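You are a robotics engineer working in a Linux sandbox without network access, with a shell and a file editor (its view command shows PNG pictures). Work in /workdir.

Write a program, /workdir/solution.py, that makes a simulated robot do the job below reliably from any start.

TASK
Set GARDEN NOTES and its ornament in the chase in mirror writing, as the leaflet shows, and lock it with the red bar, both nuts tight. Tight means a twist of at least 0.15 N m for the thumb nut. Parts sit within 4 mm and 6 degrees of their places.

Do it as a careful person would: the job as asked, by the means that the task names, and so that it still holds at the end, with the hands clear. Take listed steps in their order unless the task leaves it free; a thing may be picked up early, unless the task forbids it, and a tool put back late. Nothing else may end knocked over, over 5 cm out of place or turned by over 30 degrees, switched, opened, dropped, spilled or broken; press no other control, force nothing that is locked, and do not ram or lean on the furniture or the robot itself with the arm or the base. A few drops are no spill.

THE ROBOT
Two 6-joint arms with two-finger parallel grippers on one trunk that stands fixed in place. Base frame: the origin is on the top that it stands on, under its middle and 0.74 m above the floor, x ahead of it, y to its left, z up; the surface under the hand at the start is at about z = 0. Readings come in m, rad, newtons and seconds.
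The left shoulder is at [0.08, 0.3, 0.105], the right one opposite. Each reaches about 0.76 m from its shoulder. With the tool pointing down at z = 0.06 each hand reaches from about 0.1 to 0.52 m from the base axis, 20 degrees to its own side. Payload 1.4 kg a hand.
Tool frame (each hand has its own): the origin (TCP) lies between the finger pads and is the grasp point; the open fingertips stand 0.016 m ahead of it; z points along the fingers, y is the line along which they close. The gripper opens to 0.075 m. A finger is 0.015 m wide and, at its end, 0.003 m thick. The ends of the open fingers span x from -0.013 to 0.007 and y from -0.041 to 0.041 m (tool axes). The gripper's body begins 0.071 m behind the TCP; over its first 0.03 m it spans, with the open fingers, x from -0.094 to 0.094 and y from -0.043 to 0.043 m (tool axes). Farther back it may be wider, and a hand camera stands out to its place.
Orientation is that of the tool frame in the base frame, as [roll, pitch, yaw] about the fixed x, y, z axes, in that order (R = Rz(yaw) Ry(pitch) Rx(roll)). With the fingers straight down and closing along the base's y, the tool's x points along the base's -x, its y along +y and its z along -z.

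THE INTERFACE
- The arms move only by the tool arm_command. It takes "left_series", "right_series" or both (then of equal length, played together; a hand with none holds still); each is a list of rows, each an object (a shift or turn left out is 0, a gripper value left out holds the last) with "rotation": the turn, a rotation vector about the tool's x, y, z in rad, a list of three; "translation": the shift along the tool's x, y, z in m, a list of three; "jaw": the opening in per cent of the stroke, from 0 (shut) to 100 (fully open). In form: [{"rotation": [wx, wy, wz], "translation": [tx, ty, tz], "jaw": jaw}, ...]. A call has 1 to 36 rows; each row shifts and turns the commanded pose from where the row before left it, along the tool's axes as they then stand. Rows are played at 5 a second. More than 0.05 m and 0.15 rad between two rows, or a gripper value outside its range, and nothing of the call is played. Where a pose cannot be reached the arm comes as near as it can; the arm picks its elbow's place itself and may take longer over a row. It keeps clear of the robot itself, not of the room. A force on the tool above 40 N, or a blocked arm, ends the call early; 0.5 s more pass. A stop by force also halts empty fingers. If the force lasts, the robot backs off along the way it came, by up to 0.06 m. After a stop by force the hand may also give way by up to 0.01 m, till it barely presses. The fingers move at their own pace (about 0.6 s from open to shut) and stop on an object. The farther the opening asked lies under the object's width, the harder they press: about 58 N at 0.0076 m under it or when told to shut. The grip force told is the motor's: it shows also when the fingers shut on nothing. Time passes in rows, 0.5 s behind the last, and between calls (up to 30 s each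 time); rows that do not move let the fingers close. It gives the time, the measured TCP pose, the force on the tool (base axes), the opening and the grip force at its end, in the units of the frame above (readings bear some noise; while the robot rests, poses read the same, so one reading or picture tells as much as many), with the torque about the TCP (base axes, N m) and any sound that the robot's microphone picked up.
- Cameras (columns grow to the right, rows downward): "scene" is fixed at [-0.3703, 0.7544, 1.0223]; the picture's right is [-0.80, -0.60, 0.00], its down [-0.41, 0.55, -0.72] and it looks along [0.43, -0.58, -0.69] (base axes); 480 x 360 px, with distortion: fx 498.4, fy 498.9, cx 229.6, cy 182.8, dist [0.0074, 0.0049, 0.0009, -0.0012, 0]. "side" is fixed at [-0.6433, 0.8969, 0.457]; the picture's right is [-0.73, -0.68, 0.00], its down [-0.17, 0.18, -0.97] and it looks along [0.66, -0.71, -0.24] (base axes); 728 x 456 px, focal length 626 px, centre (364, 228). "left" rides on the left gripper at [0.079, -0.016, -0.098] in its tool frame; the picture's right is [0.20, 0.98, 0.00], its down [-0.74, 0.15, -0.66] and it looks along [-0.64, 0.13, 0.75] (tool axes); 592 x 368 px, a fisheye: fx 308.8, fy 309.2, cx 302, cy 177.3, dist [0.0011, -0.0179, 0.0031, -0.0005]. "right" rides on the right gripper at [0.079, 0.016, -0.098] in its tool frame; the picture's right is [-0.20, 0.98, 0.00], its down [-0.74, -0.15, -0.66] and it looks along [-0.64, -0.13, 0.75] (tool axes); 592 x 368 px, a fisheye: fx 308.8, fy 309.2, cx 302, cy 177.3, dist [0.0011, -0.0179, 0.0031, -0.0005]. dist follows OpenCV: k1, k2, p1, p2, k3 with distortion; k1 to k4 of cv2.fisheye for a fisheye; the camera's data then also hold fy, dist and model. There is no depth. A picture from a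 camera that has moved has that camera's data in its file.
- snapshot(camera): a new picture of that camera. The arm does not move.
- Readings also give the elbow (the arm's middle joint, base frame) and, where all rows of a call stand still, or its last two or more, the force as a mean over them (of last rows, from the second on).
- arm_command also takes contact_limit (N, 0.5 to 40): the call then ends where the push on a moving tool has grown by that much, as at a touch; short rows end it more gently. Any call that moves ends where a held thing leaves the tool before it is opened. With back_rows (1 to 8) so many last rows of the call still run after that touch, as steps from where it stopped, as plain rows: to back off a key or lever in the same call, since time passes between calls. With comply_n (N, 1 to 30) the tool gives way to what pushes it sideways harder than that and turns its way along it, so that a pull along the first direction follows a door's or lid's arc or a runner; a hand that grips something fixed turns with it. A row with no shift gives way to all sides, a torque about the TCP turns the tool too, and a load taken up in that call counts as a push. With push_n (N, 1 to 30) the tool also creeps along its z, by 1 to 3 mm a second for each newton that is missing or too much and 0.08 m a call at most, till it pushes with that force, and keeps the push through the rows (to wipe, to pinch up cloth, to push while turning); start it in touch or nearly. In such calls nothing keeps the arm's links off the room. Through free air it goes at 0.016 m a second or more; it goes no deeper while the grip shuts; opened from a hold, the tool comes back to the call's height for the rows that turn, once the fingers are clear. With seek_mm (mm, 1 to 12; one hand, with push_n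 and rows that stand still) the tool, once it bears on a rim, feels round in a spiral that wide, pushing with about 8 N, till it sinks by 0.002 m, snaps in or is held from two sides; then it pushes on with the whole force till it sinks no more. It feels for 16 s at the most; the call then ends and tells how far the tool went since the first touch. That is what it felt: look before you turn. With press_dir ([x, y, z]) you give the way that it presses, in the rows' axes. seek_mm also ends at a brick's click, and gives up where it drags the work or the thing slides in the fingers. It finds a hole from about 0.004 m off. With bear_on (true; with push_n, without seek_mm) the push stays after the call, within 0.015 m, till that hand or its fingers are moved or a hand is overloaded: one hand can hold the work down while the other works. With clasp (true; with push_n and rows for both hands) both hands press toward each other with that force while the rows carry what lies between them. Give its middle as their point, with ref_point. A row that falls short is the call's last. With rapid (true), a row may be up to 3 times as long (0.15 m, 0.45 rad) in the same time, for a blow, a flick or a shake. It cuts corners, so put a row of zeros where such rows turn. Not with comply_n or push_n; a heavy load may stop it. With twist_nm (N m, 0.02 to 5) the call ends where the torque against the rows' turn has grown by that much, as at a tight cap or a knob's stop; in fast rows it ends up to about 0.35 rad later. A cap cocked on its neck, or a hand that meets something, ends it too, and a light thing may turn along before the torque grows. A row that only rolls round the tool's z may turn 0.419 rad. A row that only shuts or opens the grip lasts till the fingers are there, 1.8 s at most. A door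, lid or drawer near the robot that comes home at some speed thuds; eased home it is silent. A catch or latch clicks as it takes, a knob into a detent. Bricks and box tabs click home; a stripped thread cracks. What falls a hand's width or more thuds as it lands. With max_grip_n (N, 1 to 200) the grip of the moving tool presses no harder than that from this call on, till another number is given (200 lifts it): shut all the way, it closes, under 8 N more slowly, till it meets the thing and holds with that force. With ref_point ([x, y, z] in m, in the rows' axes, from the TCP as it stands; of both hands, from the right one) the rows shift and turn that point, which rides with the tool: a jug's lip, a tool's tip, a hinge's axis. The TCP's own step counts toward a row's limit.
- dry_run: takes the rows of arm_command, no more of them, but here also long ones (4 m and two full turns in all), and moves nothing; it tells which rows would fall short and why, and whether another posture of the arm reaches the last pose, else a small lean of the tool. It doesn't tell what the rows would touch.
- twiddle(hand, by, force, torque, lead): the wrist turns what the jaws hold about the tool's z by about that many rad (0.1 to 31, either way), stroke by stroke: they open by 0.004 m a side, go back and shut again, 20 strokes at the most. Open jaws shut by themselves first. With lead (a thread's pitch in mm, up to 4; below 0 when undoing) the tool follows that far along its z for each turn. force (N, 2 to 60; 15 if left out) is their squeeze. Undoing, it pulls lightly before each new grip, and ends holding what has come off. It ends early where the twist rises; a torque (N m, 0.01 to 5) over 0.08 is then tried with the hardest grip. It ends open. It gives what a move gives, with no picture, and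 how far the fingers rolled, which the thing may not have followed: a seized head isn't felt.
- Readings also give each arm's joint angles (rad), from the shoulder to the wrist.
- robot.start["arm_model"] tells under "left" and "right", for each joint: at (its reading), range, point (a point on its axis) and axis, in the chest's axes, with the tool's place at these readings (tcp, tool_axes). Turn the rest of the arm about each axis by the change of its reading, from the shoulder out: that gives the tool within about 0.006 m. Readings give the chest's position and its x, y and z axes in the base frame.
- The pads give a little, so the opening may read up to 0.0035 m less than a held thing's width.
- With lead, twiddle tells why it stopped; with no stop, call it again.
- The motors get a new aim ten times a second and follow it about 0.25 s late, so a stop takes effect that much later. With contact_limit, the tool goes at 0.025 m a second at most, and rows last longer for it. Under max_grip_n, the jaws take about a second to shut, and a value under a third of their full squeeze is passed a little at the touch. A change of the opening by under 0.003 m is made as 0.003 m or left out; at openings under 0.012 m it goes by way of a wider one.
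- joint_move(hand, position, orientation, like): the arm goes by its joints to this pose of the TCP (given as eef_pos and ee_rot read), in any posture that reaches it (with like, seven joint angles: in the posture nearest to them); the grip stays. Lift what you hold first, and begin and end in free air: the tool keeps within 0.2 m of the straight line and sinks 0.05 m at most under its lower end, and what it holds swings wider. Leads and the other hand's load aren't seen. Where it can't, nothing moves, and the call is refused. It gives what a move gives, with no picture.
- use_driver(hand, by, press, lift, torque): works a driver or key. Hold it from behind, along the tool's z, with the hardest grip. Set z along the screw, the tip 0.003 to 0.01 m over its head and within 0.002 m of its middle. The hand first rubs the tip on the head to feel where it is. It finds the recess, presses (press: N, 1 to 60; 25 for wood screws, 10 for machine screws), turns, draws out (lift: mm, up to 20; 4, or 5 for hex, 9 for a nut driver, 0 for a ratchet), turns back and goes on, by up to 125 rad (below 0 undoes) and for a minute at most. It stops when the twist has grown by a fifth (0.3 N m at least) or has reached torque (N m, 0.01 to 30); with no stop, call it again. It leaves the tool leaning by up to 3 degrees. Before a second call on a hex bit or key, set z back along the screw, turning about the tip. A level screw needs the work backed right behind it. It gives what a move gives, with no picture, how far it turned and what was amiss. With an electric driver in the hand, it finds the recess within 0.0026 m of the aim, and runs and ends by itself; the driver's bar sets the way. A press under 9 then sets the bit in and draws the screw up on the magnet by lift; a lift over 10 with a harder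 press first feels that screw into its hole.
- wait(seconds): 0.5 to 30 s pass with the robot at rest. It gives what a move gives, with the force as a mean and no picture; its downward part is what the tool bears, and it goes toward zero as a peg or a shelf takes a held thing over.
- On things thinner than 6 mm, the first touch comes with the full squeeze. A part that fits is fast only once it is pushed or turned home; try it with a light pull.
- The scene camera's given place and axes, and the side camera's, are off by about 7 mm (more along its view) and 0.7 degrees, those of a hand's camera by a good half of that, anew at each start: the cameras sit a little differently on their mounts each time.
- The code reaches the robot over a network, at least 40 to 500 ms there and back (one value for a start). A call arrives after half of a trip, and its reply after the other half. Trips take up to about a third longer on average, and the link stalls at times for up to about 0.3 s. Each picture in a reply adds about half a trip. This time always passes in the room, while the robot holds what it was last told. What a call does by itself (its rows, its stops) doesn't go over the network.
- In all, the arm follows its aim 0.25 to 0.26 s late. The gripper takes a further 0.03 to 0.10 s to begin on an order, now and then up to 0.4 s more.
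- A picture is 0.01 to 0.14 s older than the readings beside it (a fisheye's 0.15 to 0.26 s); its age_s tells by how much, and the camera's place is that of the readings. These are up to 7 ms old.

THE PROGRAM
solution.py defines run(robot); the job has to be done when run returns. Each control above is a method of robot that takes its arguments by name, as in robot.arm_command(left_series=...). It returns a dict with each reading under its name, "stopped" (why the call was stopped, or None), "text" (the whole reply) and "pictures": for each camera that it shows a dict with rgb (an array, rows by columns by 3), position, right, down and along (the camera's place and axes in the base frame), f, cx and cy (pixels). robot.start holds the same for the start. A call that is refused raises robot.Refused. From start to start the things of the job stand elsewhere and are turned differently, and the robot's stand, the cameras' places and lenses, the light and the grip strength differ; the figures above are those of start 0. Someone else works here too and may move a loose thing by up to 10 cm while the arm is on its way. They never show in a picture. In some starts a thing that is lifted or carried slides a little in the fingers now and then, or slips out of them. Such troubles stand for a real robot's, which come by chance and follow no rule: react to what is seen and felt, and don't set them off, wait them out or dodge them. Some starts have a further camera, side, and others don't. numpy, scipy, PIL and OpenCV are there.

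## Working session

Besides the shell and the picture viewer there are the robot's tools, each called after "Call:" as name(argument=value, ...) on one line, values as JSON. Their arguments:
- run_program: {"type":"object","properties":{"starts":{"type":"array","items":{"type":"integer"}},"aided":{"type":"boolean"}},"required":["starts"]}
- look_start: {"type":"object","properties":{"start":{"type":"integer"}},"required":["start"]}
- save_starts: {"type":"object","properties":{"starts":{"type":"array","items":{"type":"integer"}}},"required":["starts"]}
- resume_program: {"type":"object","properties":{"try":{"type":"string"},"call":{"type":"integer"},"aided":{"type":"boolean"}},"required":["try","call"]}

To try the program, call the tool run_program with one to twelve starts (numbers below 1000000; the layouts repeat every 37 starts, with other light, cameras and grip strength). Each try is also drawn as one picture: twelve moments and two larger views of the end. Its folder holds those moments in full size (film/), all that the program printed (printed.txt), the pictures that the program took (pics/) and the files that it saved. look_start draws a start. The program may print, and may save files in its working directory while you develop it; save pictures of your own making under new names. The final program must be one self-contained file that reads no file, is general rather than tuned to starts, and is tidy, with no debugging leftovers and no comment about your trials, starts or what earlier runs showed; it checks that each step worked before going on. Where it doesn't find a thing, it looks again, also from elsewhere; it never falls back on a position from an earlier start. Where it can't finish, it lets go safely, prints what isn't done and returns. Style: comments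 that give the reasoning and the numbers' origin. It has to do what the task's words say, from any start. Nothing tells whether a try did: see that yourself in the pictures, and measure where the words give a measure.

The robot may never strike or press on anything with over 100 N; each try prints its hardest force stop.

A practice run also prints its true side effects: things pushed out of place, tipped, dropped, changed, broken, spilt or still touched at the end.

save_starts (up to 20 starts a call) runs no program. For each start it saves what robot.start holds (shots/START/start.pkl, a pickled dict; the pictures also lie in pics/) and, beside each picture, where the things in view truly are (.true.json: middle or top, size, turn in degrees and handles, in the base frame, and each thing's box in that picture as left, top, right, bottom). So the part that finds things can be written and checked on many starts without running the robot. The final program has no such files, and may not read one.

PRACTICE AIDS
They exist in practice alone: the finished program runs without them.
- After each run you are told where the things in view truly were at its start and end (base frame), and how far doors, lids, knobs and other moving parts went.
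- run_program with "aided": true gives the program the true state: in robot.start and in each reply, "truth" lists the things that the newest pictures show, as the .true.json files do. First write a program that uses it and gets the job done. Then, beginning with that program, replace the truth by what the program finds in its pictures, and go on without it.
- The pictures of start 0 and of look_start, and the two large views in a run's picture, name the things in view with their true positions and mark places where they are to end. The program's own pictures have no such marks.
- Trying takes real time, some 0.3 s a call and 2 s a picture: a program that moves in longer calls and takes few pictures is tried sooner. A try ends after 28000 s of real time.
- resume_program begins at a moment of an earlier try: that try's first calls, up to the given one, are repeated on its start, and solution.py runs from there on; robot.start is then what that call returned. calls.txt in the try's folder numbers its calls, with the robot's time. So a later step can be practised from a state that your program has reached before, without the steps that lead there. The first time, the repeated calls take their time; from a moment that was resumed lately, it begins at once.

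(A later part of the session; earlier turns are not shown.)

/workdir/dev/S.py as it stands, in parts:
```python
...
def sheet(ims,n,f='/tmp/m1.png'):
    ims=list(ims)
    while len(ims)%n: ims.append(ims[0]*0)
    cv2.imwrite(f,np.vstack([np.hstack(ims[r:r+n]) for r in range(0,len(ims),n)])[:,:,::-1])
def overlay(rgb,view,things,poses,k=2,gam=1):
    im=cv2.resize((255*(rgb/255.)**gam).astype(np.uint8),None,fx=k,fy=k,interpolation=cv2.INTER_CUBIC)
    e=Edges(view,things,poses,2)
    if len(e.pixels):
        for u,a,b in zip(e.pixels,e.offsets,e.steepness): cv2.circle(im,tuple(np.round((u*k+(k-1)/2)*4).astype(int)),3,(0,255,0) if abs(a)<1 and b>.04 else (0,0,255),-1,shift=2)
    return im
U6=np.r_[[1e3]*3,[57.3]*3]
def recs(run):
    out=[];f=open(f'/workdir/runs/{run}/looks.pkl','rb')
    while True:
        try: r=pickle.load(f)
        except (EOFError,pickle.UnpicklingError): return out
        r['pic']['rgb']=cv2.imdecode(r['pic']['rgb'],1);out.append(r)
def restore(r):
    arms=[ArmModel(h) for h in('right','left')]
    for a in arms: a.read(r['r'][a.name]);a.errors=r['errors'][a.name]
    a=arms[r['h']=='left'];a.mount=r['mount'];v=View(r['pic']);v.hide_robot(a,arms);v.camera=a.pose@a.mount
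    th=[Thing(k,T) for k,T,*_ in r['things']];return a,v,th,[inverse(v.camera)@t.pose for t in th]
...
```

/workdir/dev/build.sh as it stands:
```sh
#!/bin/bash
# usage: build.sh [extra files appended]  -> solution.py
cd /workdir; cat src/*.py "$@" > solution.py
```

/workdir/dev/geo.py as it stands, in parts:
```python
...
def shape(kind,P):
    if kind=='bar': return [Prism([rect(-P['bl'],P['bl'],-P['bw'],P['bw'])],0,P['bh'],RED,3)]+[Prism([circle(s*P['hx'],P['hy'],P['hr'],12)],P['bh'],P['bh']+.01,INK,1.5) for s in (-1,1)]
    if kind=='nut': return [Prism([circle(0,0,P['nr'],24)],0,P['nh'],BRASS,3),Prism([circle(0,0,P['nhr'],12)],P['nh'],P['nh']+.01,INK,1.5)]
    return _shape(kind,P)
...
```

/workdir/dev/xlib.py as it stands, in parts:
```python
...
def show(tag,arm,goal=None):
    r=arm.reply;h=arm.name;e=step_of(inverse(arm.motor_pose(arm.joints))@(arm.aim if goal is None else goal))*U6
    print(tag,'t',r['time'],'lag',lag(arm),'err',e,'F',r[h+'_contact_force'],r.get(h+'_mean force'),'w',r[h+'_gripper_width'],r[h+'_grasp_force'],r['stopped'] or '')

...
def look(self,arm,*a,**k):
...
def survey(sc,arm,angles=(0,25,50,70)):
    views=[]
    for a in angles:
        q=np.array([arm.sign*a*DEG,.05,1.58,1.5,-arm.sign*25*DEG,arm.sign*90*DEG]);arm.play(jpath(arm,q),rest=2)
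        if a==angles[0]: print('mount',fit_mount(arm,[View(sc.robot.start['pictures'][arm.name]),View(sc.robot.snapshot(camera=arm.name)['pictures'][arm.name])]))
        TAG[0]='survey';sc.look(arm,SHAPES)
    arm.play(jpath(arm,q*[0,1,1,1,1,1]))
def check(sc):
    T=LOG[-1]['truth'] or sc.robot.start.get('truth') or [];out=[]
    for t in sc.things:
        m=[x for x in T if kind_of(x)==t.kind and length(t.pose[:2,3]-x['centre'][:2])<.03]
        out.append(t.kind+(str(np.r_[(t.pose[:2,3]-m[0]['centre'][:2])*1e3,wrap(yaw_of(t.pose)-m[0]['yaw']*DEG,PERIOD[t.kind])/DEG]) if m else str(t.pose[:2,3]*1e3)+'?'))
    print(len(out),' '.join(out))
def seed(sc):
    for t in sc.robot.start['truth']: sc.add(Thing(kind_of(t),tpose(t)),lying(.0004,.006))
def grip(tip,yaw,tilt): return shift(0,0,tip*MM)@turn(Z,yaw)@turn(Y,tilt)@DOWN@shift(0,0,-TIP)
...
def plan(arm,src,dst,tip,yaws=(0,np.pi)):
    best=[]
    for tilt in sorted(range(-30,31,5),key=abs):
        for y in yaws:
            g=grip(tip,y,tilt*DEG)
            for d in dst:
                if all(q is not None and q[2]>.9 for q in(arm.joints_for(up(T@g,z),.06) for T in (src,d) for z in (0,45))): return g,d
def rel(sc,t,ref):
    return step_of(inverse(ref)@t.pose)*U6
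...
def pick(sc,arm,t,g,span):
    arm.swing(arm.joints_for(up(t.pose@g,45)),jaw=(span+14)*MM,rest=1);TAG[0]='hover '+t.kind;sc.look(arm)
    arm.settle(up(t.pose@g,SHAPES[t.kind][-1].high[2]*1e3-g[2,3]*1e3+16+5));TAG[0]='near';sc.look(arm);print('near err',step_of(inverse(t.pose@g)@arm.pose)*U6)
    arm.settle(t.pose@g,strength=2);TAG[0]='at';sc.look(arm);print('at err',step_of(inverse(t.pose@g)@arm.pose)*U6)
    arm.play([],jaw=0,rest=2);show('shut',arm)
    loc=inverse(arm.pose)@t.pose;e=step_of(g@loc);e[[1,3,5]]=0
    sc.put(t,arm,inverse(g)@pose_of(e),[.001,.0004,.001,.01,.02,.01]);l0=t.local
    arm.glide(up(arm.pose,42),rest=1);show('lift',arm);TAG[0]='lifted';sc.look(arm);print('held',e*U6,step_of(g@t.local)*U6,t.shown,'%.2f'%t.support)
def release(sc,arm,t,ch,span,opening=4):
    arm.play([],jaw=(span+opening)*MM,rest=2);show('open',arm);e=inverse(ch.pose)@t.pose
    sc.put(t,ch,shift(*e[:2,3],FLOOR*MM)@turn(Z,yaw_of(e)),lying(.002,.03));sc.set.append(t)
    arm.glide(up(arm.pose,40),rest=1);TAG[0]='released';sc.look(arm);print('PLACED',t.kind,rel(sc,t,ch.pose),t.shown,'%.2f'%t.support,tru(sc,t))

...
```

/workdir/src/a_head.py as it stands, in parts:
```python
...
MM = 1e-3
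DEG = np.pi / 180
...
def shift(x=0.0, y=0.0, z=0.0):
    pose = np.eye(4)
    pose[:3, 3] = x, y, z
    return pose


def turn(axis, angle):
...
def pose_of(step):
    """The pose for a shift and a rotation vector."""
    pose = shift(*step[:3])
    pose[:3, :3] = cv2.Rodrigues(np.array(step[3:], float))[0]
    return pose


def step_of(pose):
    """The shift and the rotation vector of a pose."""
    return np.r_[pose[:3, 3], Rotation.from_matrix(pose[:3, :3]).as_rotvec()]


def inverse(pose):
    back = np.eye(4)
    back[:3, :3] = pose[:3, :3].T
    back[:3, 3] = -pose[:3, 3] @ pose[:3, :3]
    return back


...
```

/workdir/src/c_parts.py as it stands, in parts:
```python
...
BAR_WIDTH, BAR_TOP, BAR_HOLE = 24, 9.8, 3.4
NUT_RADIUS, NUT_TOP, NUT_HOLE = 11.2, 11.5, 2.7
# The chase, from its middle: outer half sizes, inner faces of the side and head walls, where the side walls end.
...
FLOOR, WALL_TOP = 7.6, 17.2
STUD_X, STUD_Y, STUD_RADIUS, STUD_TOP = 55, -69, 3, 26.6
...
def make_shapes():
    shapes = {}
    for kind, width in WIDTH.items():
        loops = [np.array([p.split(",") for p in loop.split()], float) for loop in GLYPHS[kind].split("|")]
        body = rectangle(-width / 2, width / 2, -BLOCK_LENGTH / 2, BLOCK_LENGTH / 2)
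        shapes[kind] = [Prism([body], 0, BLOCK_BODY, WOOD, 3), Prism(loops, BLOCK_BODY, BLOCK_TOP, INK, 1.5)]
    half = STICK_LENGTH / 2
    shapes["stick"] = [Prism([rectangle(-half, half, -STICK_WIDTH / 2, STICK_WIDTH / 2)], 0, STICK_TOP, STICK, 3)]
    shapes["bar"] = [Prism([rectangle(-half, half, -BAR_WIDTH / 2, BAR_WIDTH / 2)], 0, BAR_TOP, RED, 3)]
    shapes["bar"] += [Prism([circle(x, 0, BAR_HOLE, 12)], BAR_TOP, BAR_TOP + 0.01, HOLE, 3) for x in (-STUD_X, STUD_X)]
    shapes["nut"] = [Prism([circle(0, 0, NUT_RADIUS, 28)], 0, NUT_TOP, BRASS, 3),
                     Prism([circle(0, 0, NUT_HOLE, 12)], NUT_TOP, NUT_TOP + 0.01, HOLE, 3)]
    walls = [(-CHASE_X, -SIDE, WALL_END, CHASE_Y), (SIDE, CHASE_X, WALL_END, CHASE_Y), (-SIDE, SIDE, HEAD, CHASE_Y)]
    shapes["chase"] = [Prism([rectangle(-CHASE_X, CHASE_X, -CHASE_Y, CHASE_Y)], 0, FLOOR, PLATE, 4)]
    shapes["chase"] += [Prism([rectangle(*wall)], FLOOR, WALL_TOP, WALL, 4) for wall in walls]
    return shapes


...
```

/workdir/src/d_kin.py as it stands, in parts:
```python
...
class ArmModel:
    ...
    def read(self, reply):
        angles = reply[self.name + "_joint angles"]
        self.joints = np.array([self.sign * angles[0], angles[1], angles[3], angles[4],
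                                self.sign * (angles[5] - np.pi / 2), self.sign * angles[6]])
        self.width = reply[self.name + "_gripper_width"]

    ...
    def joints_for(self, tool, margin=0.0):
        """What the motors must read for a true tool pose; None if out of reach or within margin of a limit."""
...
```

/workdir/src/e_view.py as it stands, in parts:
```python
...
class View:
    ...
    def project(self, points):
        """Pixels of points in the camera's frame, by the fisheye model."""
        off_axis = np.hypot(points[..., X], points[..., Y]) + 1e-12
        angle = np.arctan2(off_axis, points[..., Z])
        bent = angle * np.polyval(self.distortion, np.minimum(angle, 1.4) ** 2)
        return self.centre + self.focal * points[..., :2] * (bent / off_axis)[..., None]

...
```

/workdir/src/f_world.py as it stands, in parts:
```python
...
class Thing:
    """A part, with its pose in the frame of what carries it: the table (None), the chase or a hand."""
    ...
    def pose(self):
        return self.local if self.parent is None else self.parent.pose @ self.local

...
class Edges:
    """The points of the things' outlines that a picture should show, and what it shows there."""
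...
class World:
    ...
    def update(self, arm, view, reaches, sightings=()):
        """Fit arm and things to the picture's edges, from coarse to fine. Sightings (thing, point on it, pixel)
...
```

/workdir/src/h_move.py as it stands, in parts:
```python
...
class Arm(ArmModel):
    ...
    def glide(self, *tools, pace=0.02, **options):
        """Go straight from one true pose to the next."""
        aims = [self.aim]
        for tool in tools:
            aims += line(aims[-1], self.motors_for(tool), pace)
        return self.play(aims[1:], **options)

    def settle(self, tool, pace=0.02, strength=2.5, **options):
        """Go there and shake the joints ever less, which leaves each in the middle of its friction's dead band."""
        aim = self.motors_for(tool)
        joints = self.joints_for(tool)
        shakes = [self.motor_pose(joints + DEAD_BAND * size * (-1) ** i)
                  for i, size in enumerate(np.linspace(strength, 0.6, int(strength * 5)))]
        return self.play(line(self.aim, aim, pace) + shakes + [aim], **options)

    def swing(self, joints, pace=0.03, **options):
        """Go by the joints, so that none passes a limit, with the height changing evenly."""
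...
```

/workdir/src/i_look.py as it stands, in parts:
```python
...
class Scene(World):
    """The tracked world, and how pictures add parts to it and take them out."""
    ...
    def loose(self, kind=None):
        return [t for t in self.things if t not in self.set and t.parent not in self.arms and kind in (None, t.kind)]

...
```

Call:
run_program(starts=[0], aided=true)

```text
start 0: the program ran to its end; ended at 312 s after 68 calls; force stops 0; side effects: none; picture: runs/013_start0/film.png
truly, at the start (base frame, m): type chase middle [0.375, -0.03, 0.013], turned -90.0 degrees; spacing stick middle [0.314, 0.156, 0.007], turned 1.0 degrees; letter g block middle [0.253, -0.224, 0.012], turned -4.0 degrees; letter a block middle [0.477, 0.105, 0.012], turned 167.0 degrees; letter r block middle [0.124, -0.184, 0.012], turned 136.0 degrees; letter d block middle [0.185, 0.041, 0.012], turned -117.0 degrees; letter e block middle [0.271, 0.222, 0.012], turned 113.0 degrees; letter n block middle [0.421, -0.417, 0.012], turned -118.0 degrees; spacing stick middle [0.332, 0.347, 0.007], turned 173.0 degrees; letter n block middle [0.118, -0.011, 0.012], turned 47.0 degrees; letter o block middle [0.497, -0.15, 0.012], turned -58.0 degrees; letter t block middle [0.423, 0.239, 0.012], turned -170.0 degrees; letter e block middle [0.397, -0.163, 0.012], turned -150.0 degrees; letter s block middle [0.123, -0.074, 0.012], turned -45.0 degrees; leaf block middle [0.242, -0.083, 0.012], turned 63.0 degrees; spacing stick middle [0.457, -0.273, 0.007], turned -78.0 degrees
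truly, at the end (base frame, m): type chase middle [0.375, -0.03, 0.013], turned -90.0 degrees; spacing stick middle [0.314, 0.156, 0.007], turned 1.0 degrees; letter g block middle [0.253, -0.224, 0.012], turned -4.0 degrees; letter a block middle [0.477, 0.105, 0.012], turned 167.0 degrees; letter r block middle [0.124, -0.184, 0.012], turned 136.0 degrees; letter d block middle [0.185, 0.041, 0.012], turned -117.0 degrees; letter e block middle [0.271, 0.222, 0.012], turned 113.0 degrees; letter n block middle [0.421, -0.417, 0.012], turned -118.0 degrees; spacing stick middle [0.332, 0.347, 0.007], turned 173.0 degrees; letter n block middle [0.118, -0.011, 0.012], turned 47.0 degrees; letter o block middle [0.497, -0.15, 0.012], turned -58.0 degrees; letter t block middle [0.423, 0.239, 0.012], turned -170.0 degrees; letter e block middle [0.397, -0.163, 0.012], turned -150.0 degrees; letter s block middle [0.123, -0.074, 0.012], turned -45.0 degrees; leaf block middle [0.24, -0.083, 0.012], turned 64.0 degrees; spacing stick middle [0.457, -0.273, 0.007], turned -78.0 degrees
2]
open t 64.4 lag [-0.3 -1.   4.5 -5.1  2.1 -5.1] err [ 0.3 -0.5  0.7  0.2  0.  -0.3] F [-0.6, 1.0, -0.7] [0.22, 0.21, 0.04] w 0.0283 0.2 
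PLACED bar [  1.1 -69.5   7.6  -0.   -0.  179.8] 101 0.70 None
near err [  0.2   0.  -10.7  -0.1   0.6   0.1]
at err [ 0.  -0.3  0.4 -0.   0.3  0.2]
shut t 77.3 lag [-1.  -3.2  2.5 -4.4  0.7 -3.3] err [-0.7 -0.7 -0.5  0.  -0.3 -0.1] F [1.0, 3.4, 2.2] [0.69, 2.03, 1.76] w 0.0216 58.1 
lift t 78.8 lag [ 0.9 -7.6  1.9  7.7  1.   0.9] err [ 1.8  0.1 -2.9  0.1  0.1 -0. ] F [-0.8, -0.5, -1.6] None w 0.0216 58.0 
held [ 0.7  0.   0.5  0.  -0.3  0. ] [ 0.7 -0.   0.5 -0.  -0.3  0. ] 30 0.34
over [ 0.7 -0.7  0.5 -0.1  0.1 -0.2] [ 0.7 -0.   0.5 -0.  -0.3  0. ]
over [-0.2  0.3  0.2 -0.2  0.  -0.2] [ 0.7 -0.   0.5 -0.  -0.3  0. ]
down 0 t 92.1 lag [-2.3 -2.9  3.7 -5.7 -4.  -6.3] err [-0.4 -0.4  0.1 -0.2 -0.3 -0.2] F [-1.5, -1.9, 1.4] None w 0.0216 58.6 
   TEXT  
    [-0.8  0.3  0.4 -0.2  0.3 -0.2] [ 0.7 -0.   0.5 -0.  -0.3  0. ]
down -2 t 95.2 lag [-1.3  3.8  4.2 -7.6 -3.9 -6.4] err [-0.2 -0.   2.3 -0.2  0.  -0.3] F [2.2, 1.9, 9.0] None w 0.0216 58.0 
   TEXT  1.0]]
    [-0.3  0.2  0.4 -0.2  0.  -0.2] [ 0.7 -0.   0.5 -0.  -0.3  0. ]
tw t 117.2 lag [ 0. -0.  0.  0. -0.  0.] err [0. 0. 0. 0. 0. 0.] F [-0.3, 0.8, 1.6] [-0.42, -0.38, 0.92] w 0.0052 18.1 the grip shut on nothing
   TEXT  ingers rolled: 1.745 | strokes: 2 | stopped: the grip shut on nothing
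   nut [-0.  0. 19. -0.  0.  0.] 0.026512504145243046 tool [  5.6  -1.3 -32.   -2.1  -1.4 142.3]
tw t 187.6 lag [ 0. -0.  0. -0.  0.  0.] err [0. 0. 0. 0. 0. 0.] F [-1.1, -0.9, -0.3] [-1.6, -0.95, -0.87] w 0.0319 0.0 the twist at the wrist rose to the torque asked for
   TEXT  ingers rolled: 8.657 | strokes: 7 | stopped: the twist at the wrist rose to the torque asked for
   nut [ 0. -0. 19.  0. -0. -0.] 0.11387276482412967 tool [ -1.7   4.9 -33.   -0.1  -0.6 -63.1]
tw t 252.6 lag [ 0.  0. -0.  0.  0.  0.] err [0. 0. 0. 0. 0. 0.] F [-0.1, -1.4, 1.5] [0.49, -1.28, 0.82] w 0.0126 0.5 
   TEXT  ingers rolled: 16.232 | strokes: 6
   nut [ 0. -0. 19.  0. -0. -0.] 0.06110828153032494 tool [  2.4   5.2 -31.4   1.3  -1.5 -52.8]
tw t 309.7 lag [ 0.  0.  0.  0. -0.  0.] err [0. 0. 0. 0. 0. 0.] F [-0.2, -0.3, 0.3] [0.12, 0.09, 0.24] w 0.0527 0.1 the twist at the wrist rose to the torque asked for
   TEXT  ingers rolled: 3.491 | strokes: 5 | stopped: the twist at the wrist rose to the torque asked for
   nut [ 0. -0. 19.  0. -0.  0.] 0.1645138712027493 tool [  0.9   2.5 -28.   -3.4  -0.9 178.2]
```

```bash
cd /workdir; cat > /tmp/a.py <<'E'
exec(open('/workdir/dev/S.py').read())
R=recs('013_start0')
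print([r['tag'] for r in R])
def crop(r,k=3): return cv2.resize(r['pic']['rgb'][60:260,190:420],None,fx=k,fy=k,interpolation=cv2.INTER_CUBIC)[::-1,::-1]
sheet([crop(r,1.7) for r in R[19:31]],4)
E
python3 /tmp/a.py; head -40 runs/013_start0/printed.txt | cut -c1-200
```

```text
['survey', 'survey', 'survey', 'survey', 'hover bar', 'near', 'at', 'lifted', 'over', 'over', 'over', 'over', 'over', 'over', 'over', 'over', 'released', 'hover nut', 'near', 'at', 'lifted', 'over', 'over', 'over', 'over', 'over', 'tw', 'tw', 'tw', 'tw', 'tw']
mount 0.9411764705882353
18 chase[0.2 0.2 0. ] stick[ 0.1 -0.2 -0. ] G[-0.3 -0.6  0.2] A[0.1 0.3 0. ] R[-0.1  0.2 -0.1] D[-0.2 -0.   0. ] E[ 0.2 -0.   0. ] N[0. 0. 0.] stick[0. 0. 0.] N[-0.3 -0.   0.3] O[ 0.  -0.1  0. ] T[0. 
[ -0.   0.  19.   0. 180.   0.]
near err [  1.2   0.8 -12.   -0.    0.4   0. ]
at err [ 1.  -0.1 -0.2 -0.   0.2  0.1]
shut t 35.4 lag [ 0.5 -0.1 -2.2 -0.1  1.6 -2. ] err [-0.8  0.2 -0.4  0.  -0.2 -0.1] F [-1.3, -1.0, 0.5] [-1.14, -0.39, 0.13] w 0.0232 58.1 
lift t 36.9 lag [-3.5 -3.3 -3.5  8.9  0.   0.5] err [ 0.2 -1.2 -1.8  0.1  0.1  0.2] F [1.3, 0.0, -2.2] None w 0.0232 58.1 
held [ 1.   0.   0.1  0.  -0.2  0. ] [ 1.2 -0.2 -0.4 -0.2 -0.6  0.2] 71 0.76
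over [ 0.5  0.7 -1.1 -0.1  0.1 -0.4] [ 1.3 -0.1 -0.9 -0.4 -0.6  0.1]
over [ 0.4 -0.4 -1.1 -0.1  0.1 -0.3] [ 1.3 -0.1 -1.2 -0.5 -0.5  0.1]
down 0 t 52.2 lag [ 1.8  0.7  2.4  1.8  0.2 -4.7] err [ 0.5  1.   0.7 -0.2  0.2 -0.4] F [-0.2, 0.3, -1.7] None w 0.0232 58.2 
    [ 1.2 -0.6 -0.2 -0.2 -0.1 -0.2] [ 1.6 -0.2 -1.6 -0.6 -0.4  0.1]
down -2 t 55.3 lag [ 0.5 -2.4  3.   0.  -0.7 -3.2] err [ 0.4  0.5 -0.2 -0.1  0.  -0.2] F [1.3, 1.3, -0.3] None w 0.0232 58.3 
    [ 0.4 -0.3 -2.  -0.1 -0.  -0.3] [ 1.8 -0.3 -1.8 -0.6 -0.5  0.1]
down -4 t 58.3 lag [-0.1 -3.7  8.3 -3.8  1.9 -2.6] err [ 1.2  0.4  0.5  0.1  0.1 -0.1] F [0.0, -0.6, -1.0] None w 0.0232 58.6 
    [ 1.2 -0.1 -3.9  0.1 -0.2 -0.2] [ 1.9 -0.3 -2.  -0.6 -0.6  0.1]
down -6 t 61.3 lag [-1.8 -3.2 -0.1 -0.5  3.3 -3.3] err [ 0.5 -1.3 -1.2  0.3 -0.  -0.1] F [2.0, 2.0, 0.0] None w 0.0232 58.1 
    [ 0.5  0.4 -7.4  0.1 -0.  -0.2] [ 1.9 -0.4 -2.1 -0.7 -0.7  0.1]
down t 62.8 lag [-0.3 -1.   4.5 -5.1  2.1 -5.1] err [ 0.3 -0.5  0.7  0.2  0.  -0.3] F [0.6, 2.1, -0.1] None w 0.0232 57.6 
down [ 0.4  0.4 11.3  0.  -0.1 -0.2]
open t 64.4 lag [-0.3 -1.   4.5 -5.1  2.1 -5.1] err [ 0.3 -0.5  0.7  0.2  0.  -0.3] F [-0.6, 1.0, -0.7] [0.22, 0.21, 0.04] w 0.0283 0.2 
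PLACED bar [  1.1 -69.5   7.6  -0.   -0.  179.8] 101 0.70 None
near err [  0.2   0.  -10.7  -0.1   0.6   0.1]
at err [ 0.  -0.3  0.4 -0.   0.3  0.2]
shut t 77.3 lag [-1.  -3.2  2.5 -4.4  0.7 -3.3] err [-0.7 -0.7 -0.5  0.  -0.3 -0.1] F [1.0, 3.4, 2.2] [0.69, 2.03, 1.76] w 0.0216 58.1 
lift t 78.8 lag [ 0.9 -7.6  1.9  7.7  1.   0.9] err [ 1.8  0.1 -2.9  0.1  0.1 -0. ] F [-0.8, -0.5, -1.6] None w 0.0216 58.0 
held [ 0.7  0.   0.5  0.  -0.3  0. ] [ 0.7 -0.   0.5 -0.  -0.3  0. ] 30 0.34
over [ 0.7 -0.7  0.5 -0.1  0.1 -0.2] [ 0.7 -0.   0.5 -0.  -0.3  0. ]
over [-0.2  0.3  0.2 -0.2  0.  -0.2] [ 0.7 -0.   0.5 -0.  -0.3  0. ]
down 0 t 92.1 lag [-2.3 -2.9  3.7 -5.7 -4.  -6.3] err [-0.4 -0.4  0.1 -0.2 -0.3 -0.2] F [-1.5, -1.9, 1.4] None w 0.0216 58.6 
   TEXT  
    [-0.8  0.3  0.4 -0.2  0.3 -0.2] [ 0.7 -0.   0.5 -0.  -0.3  0. ]
down -2 t 95.2 lag [-1.3  3.8  4.2 -7.6 -3.9 -6.4] err [-0.2 -0.   2.3 -0.2  0.  -0.3] F [2.2, 1.9, 9.0] None w 0.0216 58.0 
   TEXT  1.0]]
    [-0.3  0.2  0.4 -0.2  0.  -0.2] [ 0.7 -0.   0.5 -0.  -0.3  0. ]
tw t 117.2 lag [ 0. -0.  0.  0. -0.  0.] err [0. 0. 0. 0. 0. 0.] F [-0.3, 0.8, 1.6] [-0.42, -0.38, 0.92] w 0.0052 18.1 the grip shut on nothing
   TEXT  ingers rolled: 1.745 | strokes: 2 | stopped: the grip shut on nothing
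   nut [-0.  0. 19. -0.  0.  0.] 0.026512504145243046 tool [  5.6  -1.3 -32.   -2.1  -1.4 142.3]
tw t 187.6 lag [ 0. -0.  0. -0.  0.  0.] err [0. 0. 0. 0. 0. 0.] F [-1.1, -0.9, -0.3] [-1.6, -0.95, -0.87] w 0.0319 0.0 the twist at the wrist rose to the torque asked for
   TEXT  ingers rolled: 8.657 | strokes: 7 | stopped: the twist at the wrist rose to the torque asked for
```

View /tmp/m1.png

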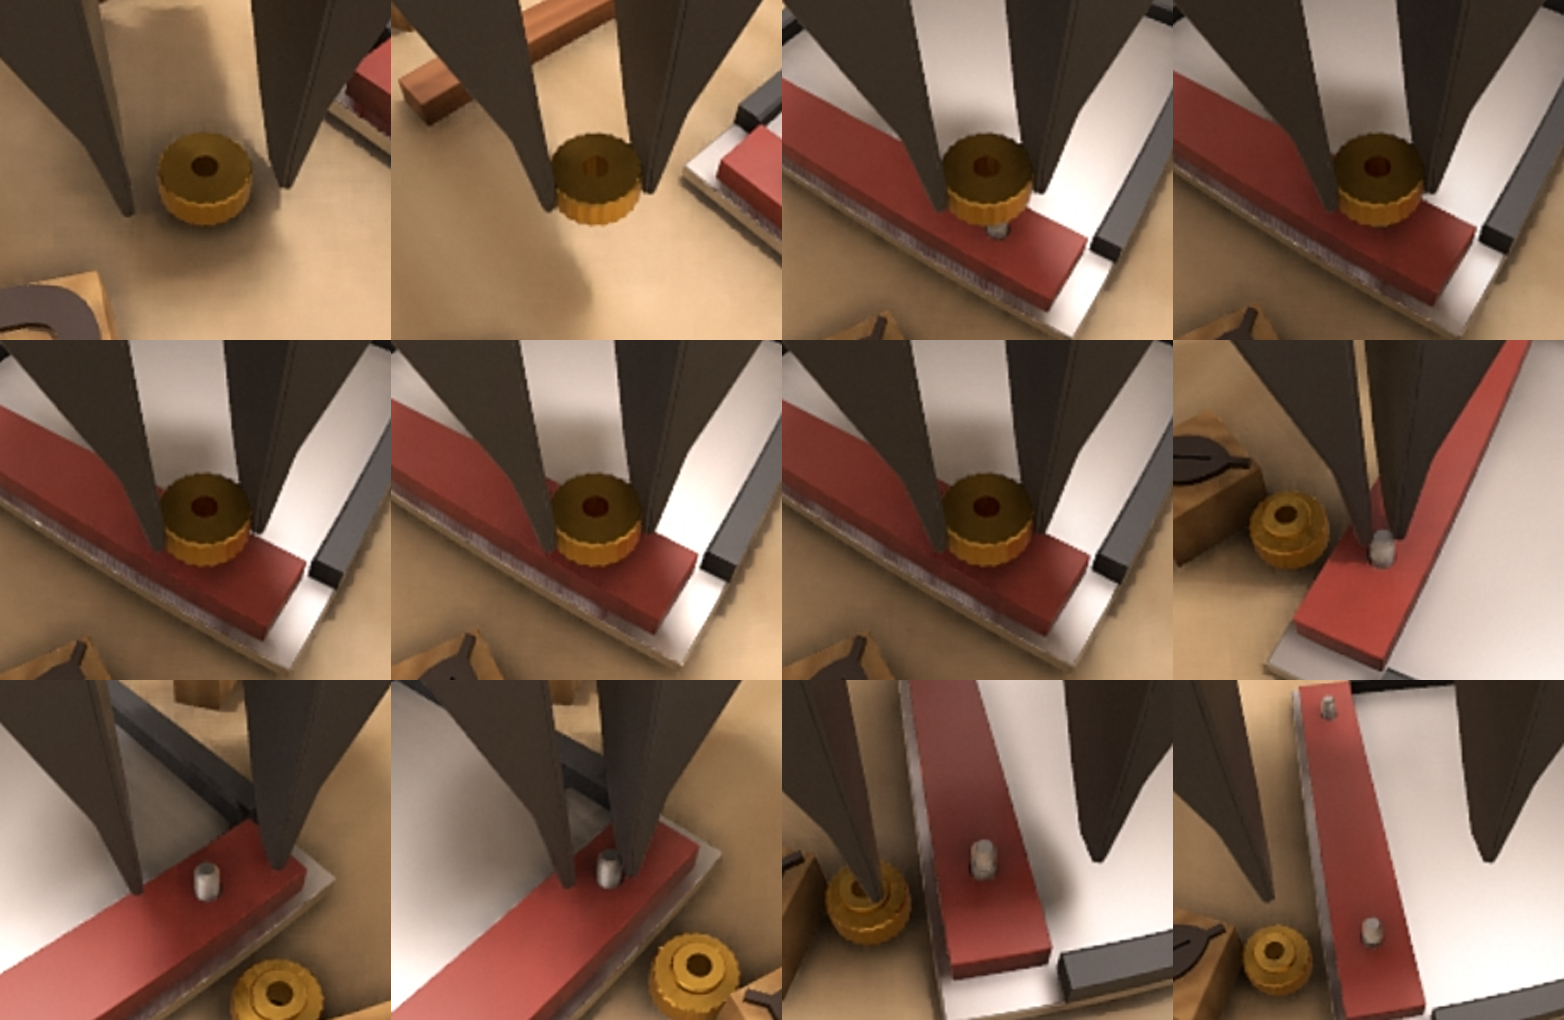

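```bash
cd /workdir; python3 - <<'E'
p='src/c_parts.py';s=open(p).read()
s=s.replace("NUT_RADIUS, NUT_TOP, NUT_HOLE = 11.2, 11.5, 2.7","NUT_RADIUS, NUT_BOSS, NUT_TOP, NUT_HOLE = 11.2, 4, 11.5, 2.7")
s=s.replace("NUT_RADIUS, 28)], 0, NUT_TOP","NUT_RADIUS, 28)], NUT_BOSS, NUT_TOP")
open(p,'w').write(s)
E
cat > dev/shape.py <<'E'
exec(open('/workdir/dev/S.py').read())
from scipy.optimize import least_squares
np.set_printoptions(precision=2)
def fit(kind,names,frames,pick=lambda t:True,free=(0,1,5),perframe=(),its=4):
    """frames: list of (group, rec). one pose per group."""
    G=globals();data=[];poses={}
    for g,r in frames:
        a,v,th,ps=restore(r);i=[j for j,t in enumerate(th) if t.kind==kind and pick(t)]
        if not i: continue
        data.append((g,v,th,ps,i[0]));poses[g]=th[i[0]].pose
    gs=list(poses);x=np.r_[[G[n] for n in names],np.zeros(len(gs)*len(free))]
    def setup(x):
        for n,val in zip(names,x): G[n]=val
        G['SHAPES'].update(make_shapes())
    def res(x,reach):
        setup(x);out=[]
        for g,v,th,ps,i in data:
            s=np.zeros(6);s[list(free)]=x[len(names):].reshape(len(gs),-1)[gs.index(g)]/U6[list(free)]
            ps=list(ps);ps[i]=inverse(v.camera)@poses[g]@pose_of(s);e=Edges(v,th,ps,reach);k=e.owner==i
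            out.append(np.sum(np.clip(e.steepness[k]/.08,0,1)*np.exp(-(e.offsets[k]/reach*1.6)**2))/max(k.sum(),1))
        return out
    for reach,st in ((5,.8),(3,.4),(2,.2),(2,.1))[:its]:
        best=np.mean(res(x,reach))
        for _ in range(4):
            imp=False
            for j in range(len(x)):
                for s in(st,-st):
                    y=x.copy();y[j]+=s;c=np.mean(res(y,reach))
                    if c>best: best,x,imp=c,y,True;break
            if not imp: break
        print(reach,best,dict(zip(names,np.round(x,2))),x[len(names):])
    print(np.array(res(x,2)))
    return x
E
cat > /tmp/a.py <<'E'
exec(open('/workdir/dev/shape.py').read())
R=recs('013_start0')
fit('nut',['NUT_RADIUS','NUT_BOSS','NUT_TOP','NUT_HOLE'],[(0,R[i]) for i in (1,4,5,7,17,18,19)],lambda t:t.pose[1,3]<-.2,free=(0,1))
fit('nut',['NUT_RADIUS','NUT_BOSS','NUT_TOP','NUT_HOLE'],[(0,R[i]) for i in (2,8,10,14,16)],lambda t:t.pose[1,3]>0,free=(0,1))
E
time python3 /tmp/a.py
```

```text
5 nan {'NUT_RADIUS': np.float64(11.2), 'NUT_BOSS': np.float64(4.0), 'NUT_TOP': np.float64(11.5), 'NUT_HOLE': np.float64(2.7)} []
3 nan {'NUT_RADIUS': np.float64(11.2), 'NUT_BOSS': np.float64(4.0), 'NUT_TOP': np.float64(11.5), 'NUT_HOLE': np.float64(2.7)} []
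2 nan {'NUT_RADIUS': np.float64(11.2), 'NUT_BOSS': np.float64(4.0), 'NUT_TOP': np.float64(11.5), 'NUT_HOLE': np.float64(2.7)} []
2 nan {'NUT_RADIUS': np.float64(11.2), 'NUT_BOSS': np.float64(4.0), 'NUT_TOP': np.float64(11.5), 'NUT_HOLE': np.float64(2.7)} []
[]
5 0.9636252511004454 {'NUT_RADIUS': np.float64(11.2), 'NUT_BOSS': np.float64(2.4), 'NUT_TOP': np.float64(11.5), 'NUT_HOLE': np.float64(2.7)} [0. 0.]
3 0.923747535910584 {'NUT_RADIUS': np.float64(11.2), 'NUT_BOSS': np.float64(2.8), 'NUT_TOP': np.float64(11.5), 'NUT_HOLE': np.float64(3.1)} [0. 0.]
2 0.8730045917820719 {'NUT_RADIUS': np.float64(11.0), 'NUT_BOSS': np.float64(2.6), 'NUT_TOP': np.float64(11.3), 'NUT_HOLE': np.float64(2.9)} [-0.2  0. ]
2 0.8768822986387621 {'NUT_RADIUS': np.float64(11.0), 'NUT_BOSS': np.float64(2.6), 'NUT_TOP': np.float64(11.4), 'NUT_HOLE': np.float64(3.0)} [-0.2  0. ]
[0.61 0.94 0.94 0.94 0.96]
numpy/_core/fromnumeric.py:3860: RuntimeWarning: Mean of empty slice.
  return _methods._mean(a, axis=axis, dtype=dtype,
numpy/_core/_methods.py:144: RuntimeWarning: invalid value encountered in scalar divide
  ret = ret.dtype.type(ret / rcount)

real	0m6.704s
user	0m5.924s
sys	0m0.216s
```

```bash
cd /workdir; cat > /tmp/a.py <<'E'
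exec(open('/workdir/dev/shape.py').read())
R=recs('013_start0')
fit('nut',['NUT_RADIUS','NUT_BOSS','NUT_TOP','NUT_HOLE'],[(0,R[i]) for i in (8,10,14,16,17,18,19)],free=(0,1))
def crop(r):
    a,v,th,ps=restore(r);im=overlay(r['pic']['rgb'],v,th,ps,6,.7);u=v.project([p for t,p in zip(th,ps) if t.kind=='nut'][0][:3,3])*6
    return cv2.getRectSubPix(im,(480,480),tuple(u))[::-1,::-1]
sheet([crop(R[i]) for i in (16,17,18,19,20,23)],3)
E
time python3 /tmp/a.py
```

```text
5 0.953223875213108 {'NUT_RADIUS': np.float64(11.2), 'NUT_BOSS': np.float64(4.0), 'NUT_TOP': np.float64(12.3), 'NUT_HOLE': np.float64(3.5)} [-0.8  0. ]
3 0.9200322935100355 {'NUT_RADIUS': np.float64(11.2), 'NUT_BOSS': np.float64(3.6), 'NUT_TOP': np.float64(11.9), 'NUT_HOLE': np.float64(3.1)} [-0.8  0. ]
2 0.8855677905566154 {'NUT_RADIUS': np.float64(11.0), 'NUT_BOSS': np.float64(3.4), 'NUT_TOP': np.float64(12.1), 'NUT_HOLE': np.float64(3.1)} [-0.6 -0.2]
2 0.8941338215122844 {'NUT_RADIUS': np.float64(10.9), 'NUT_BOSS': np.float64(3.4), 'NUT_TOP': np.float64(12.1), 'NUT_HOLE': np.float64(3.2)} [-0.6 -0.2]
[0.94 0.95 0.93 0.96 0.75 0.9  0.84]
real	0m8.085s
user	0m7.791s
sys	0m0.135s
```

View /tmp/m1.png

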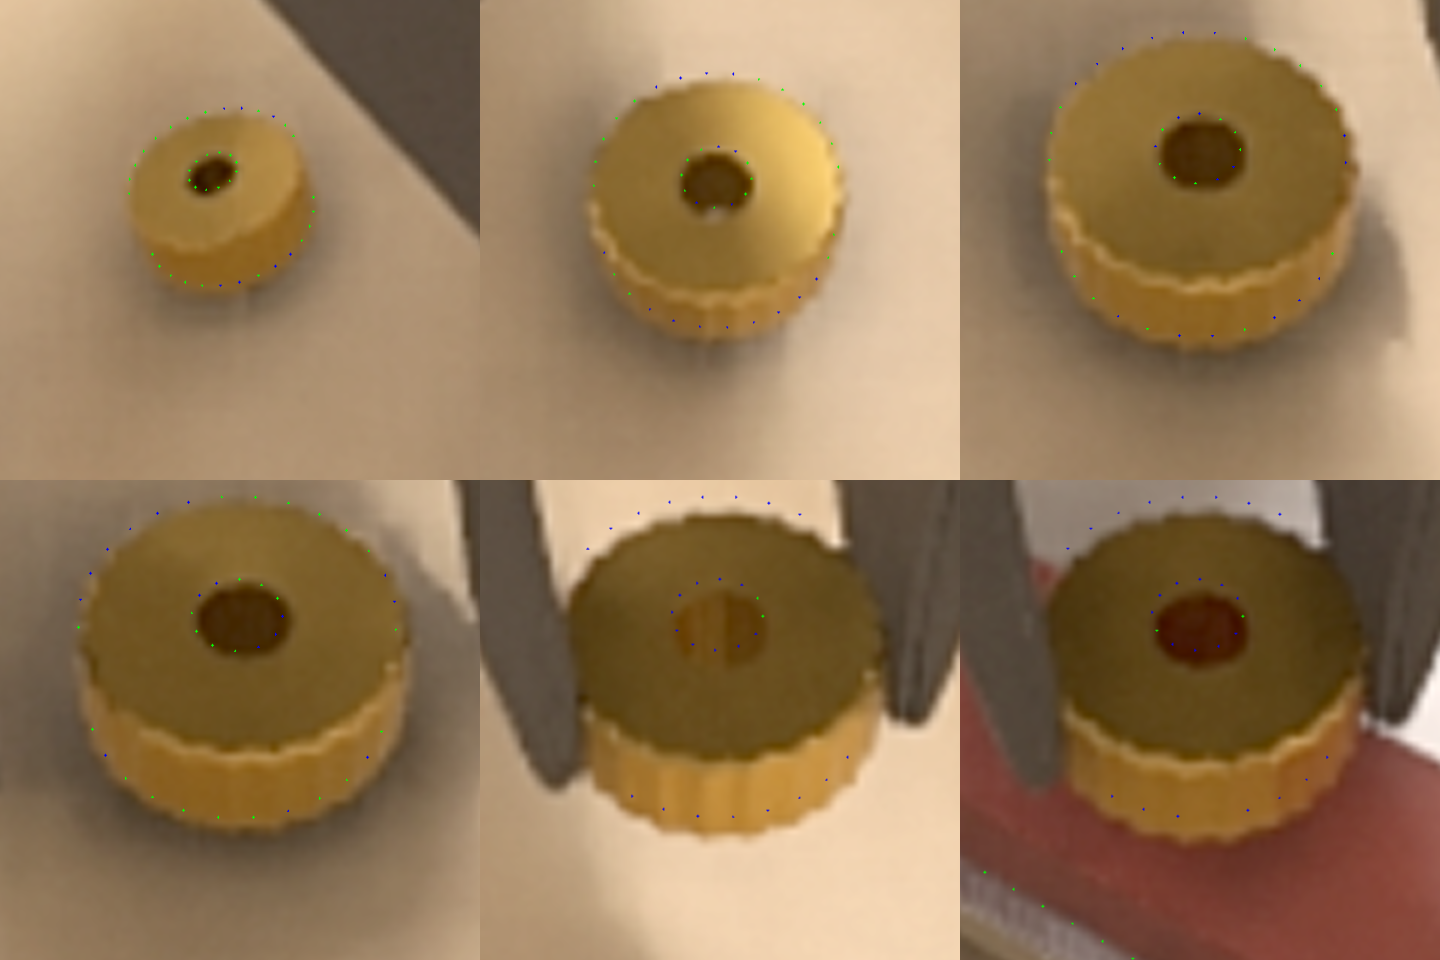

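```bash
cd /workdir; sed -i 's/NUT_HOLE = 11.2, 4, 11.5, 2.7/NUT_HOLE = 11, 3.2, 12, 3.1/' src/c_parts.py
cat >> dev/xlib.py <<'E'
class Count:
    def __init__(s,robot,n=0): s._r=robot;s.n=n;s.start=robot.start;s.Refused=robot.Refused
    def __getattr__(s,k):
        f=getattr(s._r,k)
        def g(**kw): s.n+=1;return f(**kw)
        return g
def ckpt(sc,name):
    ix=lambda p:None if p is None else (sc.arms+sc.things).index(p)
    st=dict(cov=sc.covariance,arms=[{k:v for k,v in a.__dict__.items() if k not in('robot','reply')} for a in sc.arms],things=[(t.kind,t.local,ix(t.parent),t in sc.set) for t in sc.things])
    pickle.dump(st,open(name+'.pkl','wb'));print('CKPT',name,'call',sc.robot.n)
def load(robot,path):
    st=pickle.load(open(path,'rb'));sc=Scene(robot);sc.covariance=st['cov']
    for a,d in zip(sc.arms,st['arms']): a.__dict__.update(d)
    sc.things=[Thing(k,l) for k,l,_,_ in st['things']]
    for t,(_,_,p,s) in zip(sc.things,st['things']):
        t.parent=None if p is None else (sc.arms+sc.things)[p]
        if s: sc.set.append(t)
    return sc
E
cat > dev/x5.py <<'E'
def run(robot):
    robot=Count(robot)
    sc=Scene(robot);arm,left=sc.arms;seed(sc)
    left.swing(np.array([0,-.5,2.1,1.5,0,0]))
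    survey(sc,arm,(5,25,45,65));check(sc)
    ch=sc.loose('chase')[0];C=lambda x,y,z=0:ch.pose@shift(x*MM,y*MM,(FLOOR+z)*MM);top=STUD_TOP-FLOOR
    t=sc.loose('bar')[0];y=STUD_Y
    g,d=plan(arm,t.pose,[C(0,y),C(0,y)@turn(Z,np.pi)],3);fl=inverse(C(0,y))@d
    pick(sc,arm,t,g,24);H=lambda T:T@fl@inverse(t.local)
    arm.swing(arm.joints_for(H(C(0,y,35))),rest=1);TAG[0]='over';sc.look(arm)
    for z in (top+4,top+3,top-3):
        arm.settle(H(C(0,y,z)));sc.look(arm);print('over',rel(sc,t,C(0,y,z)@fl),step_of(g@t.local)*U6)
    arm.glide(H(C(0,y,10)),pace=.002,contact_limit=6);show('down',arm);sc.look(arm);print('down',rel(sc,t,C(0,y)@fl))
    release(sc,arm,t,ch,24)
    x=STUD_X;t=min(sc.loose('nut'),key=lambda t:t.pose[1,3]);opts=[]
    def ok(T): q=arm.joints_for(T,.1);return q is not None and q[2]>.9
    for a in range(0,360,15):
        if ok(t.pose@grip(5,a*DEG,0)): opts.append((abs(arm.joints_for(t.pose@grip(5,a*DEG,0))[5]),a))
    t.local=t.local@turn(Z,min(opts)[1]*DEG);g=grip(5,0,0);pick(sc,arm,t,g,22.4)
    a=min((arm.joints_for(C(x,y,top)@grip(5,a*DEG,0))[5],a) for a in range(0,360,5) if ok(C(x,y,top)@grip(5,a*DEG,0)))[1];fl=turn(Z,a*DEG)
    arm.swing(arm.joints_for(H(C(x,y,35))),rest=1);TAG[0]='over';sc.look(arm)
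    for z in (top+4,top+3):
        arm.settle(H(C(x,y,z)));sc.look(arm);print('over',rel(sc,t,C(x,y,z)@fl),step_of(g@t.local)*U6,t.shown,t.support)
    ckpt(sc,'nut');print('a',a)
    for z in (0,-1.5):
        arm.settle(H(C(x,y,top+z)),strength=1.6);show('down %d'%z,arm);sc.look(arm);print('   ',rel(sc,t,C(x,y,top)@fl),step_of(g@t.local)*U6)
    for k in range(1,8):
        fl=turn(Z,a*DEG-k*.5)
        arm.glide(*[H(C(x,y,top-1.5)@turn(Z,.1*i)) for i in (4,3,2,1,0)],pace=.04,rest=2);show('turn %d'%k,arm);print('  M',arm.reply['right_moment'],arm.reply['text'][-120:].split('1.0]]')[-1]);TAG[0]='turn';sc.look(arm);print('   ',rel(sc,t,C(x,y,top)@fl),step_of(g@t.local)*U6)
    for z in (2,5):
        arm.glide(H(C(x,y,top+z)),pace=.002,rest=2);show('pull',arm);sc.look(arm);print('   ',rel(sc,t,C(x,y,top)@fl),step_of(g@t.local)*U6)
E
dev/build.sh dev/xlib.py dev/x5.py
```

```text
(no output)
```

Call:
run_program(starts=[0], aided=true)

```text
start 0: the program ran to its end; ended at 110 s after 70 calls; force stops 0; side effects: type nut0 is still touched; picture: runs/014_start0/film.png
truly, at the start (base frame, m): type chase middle [0.375, -0.03, 0.013], turned -90.0 degrees; spacing stick middle [0.314, 0.156, 0.007], turned 1.0 degrees; letter g block middle [0.253, -0.224, 0.012], turned -4.0 degrees; letter a block middle [0.477, 0.105, 0.012], turned 167.0 degrees; letter r block middle [0.124, -0.184, 0.012], turned 136.0 degrees; letter d block middle [0.185, 0.041, 0.012], turned -117.0 degrees; letter e block middle [0.271, 0.222, 0.012], turned 113.0 degrees; letter n block middle [0.421, -0.417, 0.012], turned -118.0 degrees; spacing stick middle [0.332, 0.347, 0.007], turned 173.0 degrees; letter n block middle [0.118, -0.011, 0.012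], turned 47.0 degrees; letter o block middle [0.497, -0.15, 0.012], turned -58.0 degrees; letter t block middle [0.423, 0.239, 0.012], turned -170.0 degrees; letter e block middle [0.397, -0.163, 0.012], turned -150.0 degrees; letter s block middle [0.123, -0.074, 0.012], turned -45.0 degrees; leaf block middle [0.242, -0.083, 0.012], turned 63.0 degrees; spacing stick middle [0.457, -0.273, 0.007], turned -78.0 degrees
truly, at the end (base frame, m): type chase middle [0.376, -0.031, 0.014], turned -89.0 degrees; spacing stick middle [0.314, 0.156, 0.007], turned 1.0 degrees; letter g block middle [0.253, -0.224, 0.012], turned -4.0 degrees; letter a block middle [0.477, 0.105, 0.012], turned 167.0 degrees; letter r block middle [0.124, -0.184, 0.012], turned 136.0 degrees; letter d block middle [0.185, 0.041, 0.012], turned -117.0 degrees; letter e block middle [0.271, 0.222, 0.012], turned 113.0 degrees; letter n block middle [0.421, -0.417, 0.012], turned -118.0 degrees; spacing stick middle [0.332, 0.347, 0.007], turned 173.0 degrees; letter n block middle [0.118, -0.011, 0.012], turned 47.0 degrees; letter o block middle [0.497, -0.15, 0.012], turned -58.0 degrees; letter t block middle [0.423, 0.239, 0.012], turned -170.0 degrees; letter e block middle [0.397, -0.163, 0.012], turned -150.0 degrees; letter s block middle [0.123, -0.074, 0.012], turned -45.0 degrees; leaf block middle [0.242, -0.083, 0.012], turned 63.0 degrees; spacing stick middle [0.457, -0.273, 0.007], turned -78.0 degrees
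237983033
CKPT nut call 48
a 250
down 0 t 86.0 lag [ 0.  -1.6  5.9 -6.8  6.  -0.4] err [ 0.8  0.5  0.6  0.   0.4 -0. ] F [-1.4, -2.0, 2.6] None w 0.0216 57.6 
    [ 1.7 -0.3  1.2  0.1 -0.4  0. ] [-3.   0.1  0.6  0.   0.3  0. ]
down -1 t 89.0 lag [ -1.6   3.4   5.9 -10.6   4.4  -2.3] err [ 1.2  0.1  2.2 -0.   0.3 -0. ] F [-1.2, 1.1, 11.7] None w 0.0216 57.8 
    [ 1.4 -0.3  1.2 -0.  -0.2  0.1] [-3.1  0.2  0.6  0.   0.3  0. ]
turn 1 t 91.5 lag [-3.   2.6 -3.2  1.7 -0.1 11.8] err [ 0.9  0.1  0.1 -0.1  0.   0.8] F [-0.9, -3.1, 0.1] [-0.56, -1.69, 0.67] w 0.0216 58.6 
  M [0.02, 0.08, 0.04] 
    [-0.4  0.  -1.7  0.1  0.3  0.7] [-3.1  0.1  0.7  0.1  0.3 -0. ]
turn 2 t 93.9 lag [-1.3 -2.6  0.9 -3.1 -3.  11.4] err [-0.4  0.  -0.4  0.1 -0.3  0.7] F [-1.2, -2.9, -2.2] [-0.72, -2.36, -1.86] w 0.0216 57.7 
  M [0.14, -0.12, 0.07] 
    [-0.4  0.4 -1.7  0.1  0.3  0.6] [-3.2  0.1  0.8  0.1  0.5 -0. ]
turn 3 t 96.3 lag [-3.1 -0.9 -0.  -2.3 -1.  16.2] err [-0.1 -0.3 -0.2  0.1 -0.2  1.1] F [-0.3, -2.5, -2.1] [-1.33, -2.96, -2.47] w 0.0216 58.2 
  M [-0.03, 0.12, 0.03] 
    [-0.4  0.8 -1.9 -0.1  0.4  1. ] [-3.2  0.1  0.8  0.1  0.6  0. ]
turn 4 t 98.8 lag [-1.7  1.  -5.   2.   1.6 14.4] err [-1.  -0.3 -0.8  0.1 -0.1  0.9] F [-2.5, -2.0, -1.9] [-1.96, -1.79, -2.09] w 0.0216 58.1 
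  M [-0.06, 0.01, 0.04] 
    [-0.9  0.7 -1.9  0.1  0.1  1.1] [-3.2  0.1  0.8  0.1  0.6 -0. ]
turn 5 t 101.2 lag [-4.7 -4.1  4.  -5.9  1.4 16.9] err [-1.1 -0.8 -0.2 -0.  -0.4  1.2] F [2.4, 0.5, 2.2] [2.06, 1.0, 1.85] w 0.0216 58.0 
  M [0.16, 0.05, 0.06] 
    [-1.1  0.8 -2.5 -0.1  0.2  1.1] [-3.3  0.1  0.8  0.1  0.8  0. ]
turn 6 t 103.7 lag [ -1.4 -10.9   9.   -4.6   3.1  16.2] err [-0.1 -0.6 -1.2 -0.1 -0.4  1. ] F [1.9, 0.8, 2.5] [1.29, 0.47, 1.73] w 0.0216 57.7 
  M [0.2, -0.08, 0.05] 
    [-0.6  0.5 -2.5 -0.2  0.6  1.2] [-3.3  0.2  0.8  0.1  0.8  0. ]
turn 7 t 106.1 lag [-2.5 -2.9 -1.4  5.4  0.6  7.8] err [-0.8 -0.4 -1.2  0.1 -0.   0.6] F [2.9, 1.3, 2.8] [2.47, 1.31, 3.14] w 0.0216 58.2 
  M [-0.12, 0.01, 0.07] 
    [-0.9  0.5 -2.3  0.   0.2  0.4] [-3.2  0.1  0.8  0.1  0.9  0. ]
pull t 107.9 lag [-0.9 -7.9 -6.5 12.   2.3  2.6] err [-0.7 -0.2 -3.9 -0.1 -0.2  0.2] F [-1.6, -0.1, -7.5] [-1.45, 0.06, -6.74] w 0.0216 58.2 
    [-0.9  0.6 -2.2 -0.   0.3  0.2] [-3.2  0.1  0.8  0.   0.9  0. ]
pull t 109.8 lag [ -1.1  -9.8 -10.6  18.5  -4.8   2.6] err [ 0.3 -0.  -5.8 -0.2  0.2  0.2] F [-1.4, -1.2, -11.2] [-1.72, -0.5, -11.47] w 0.0214 57.7 
    [ 0.4  0.1 -1.5 -0.2 -0.3  0.2] [-3.3  0.1  0.9  0.   0.9  0. ]
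```

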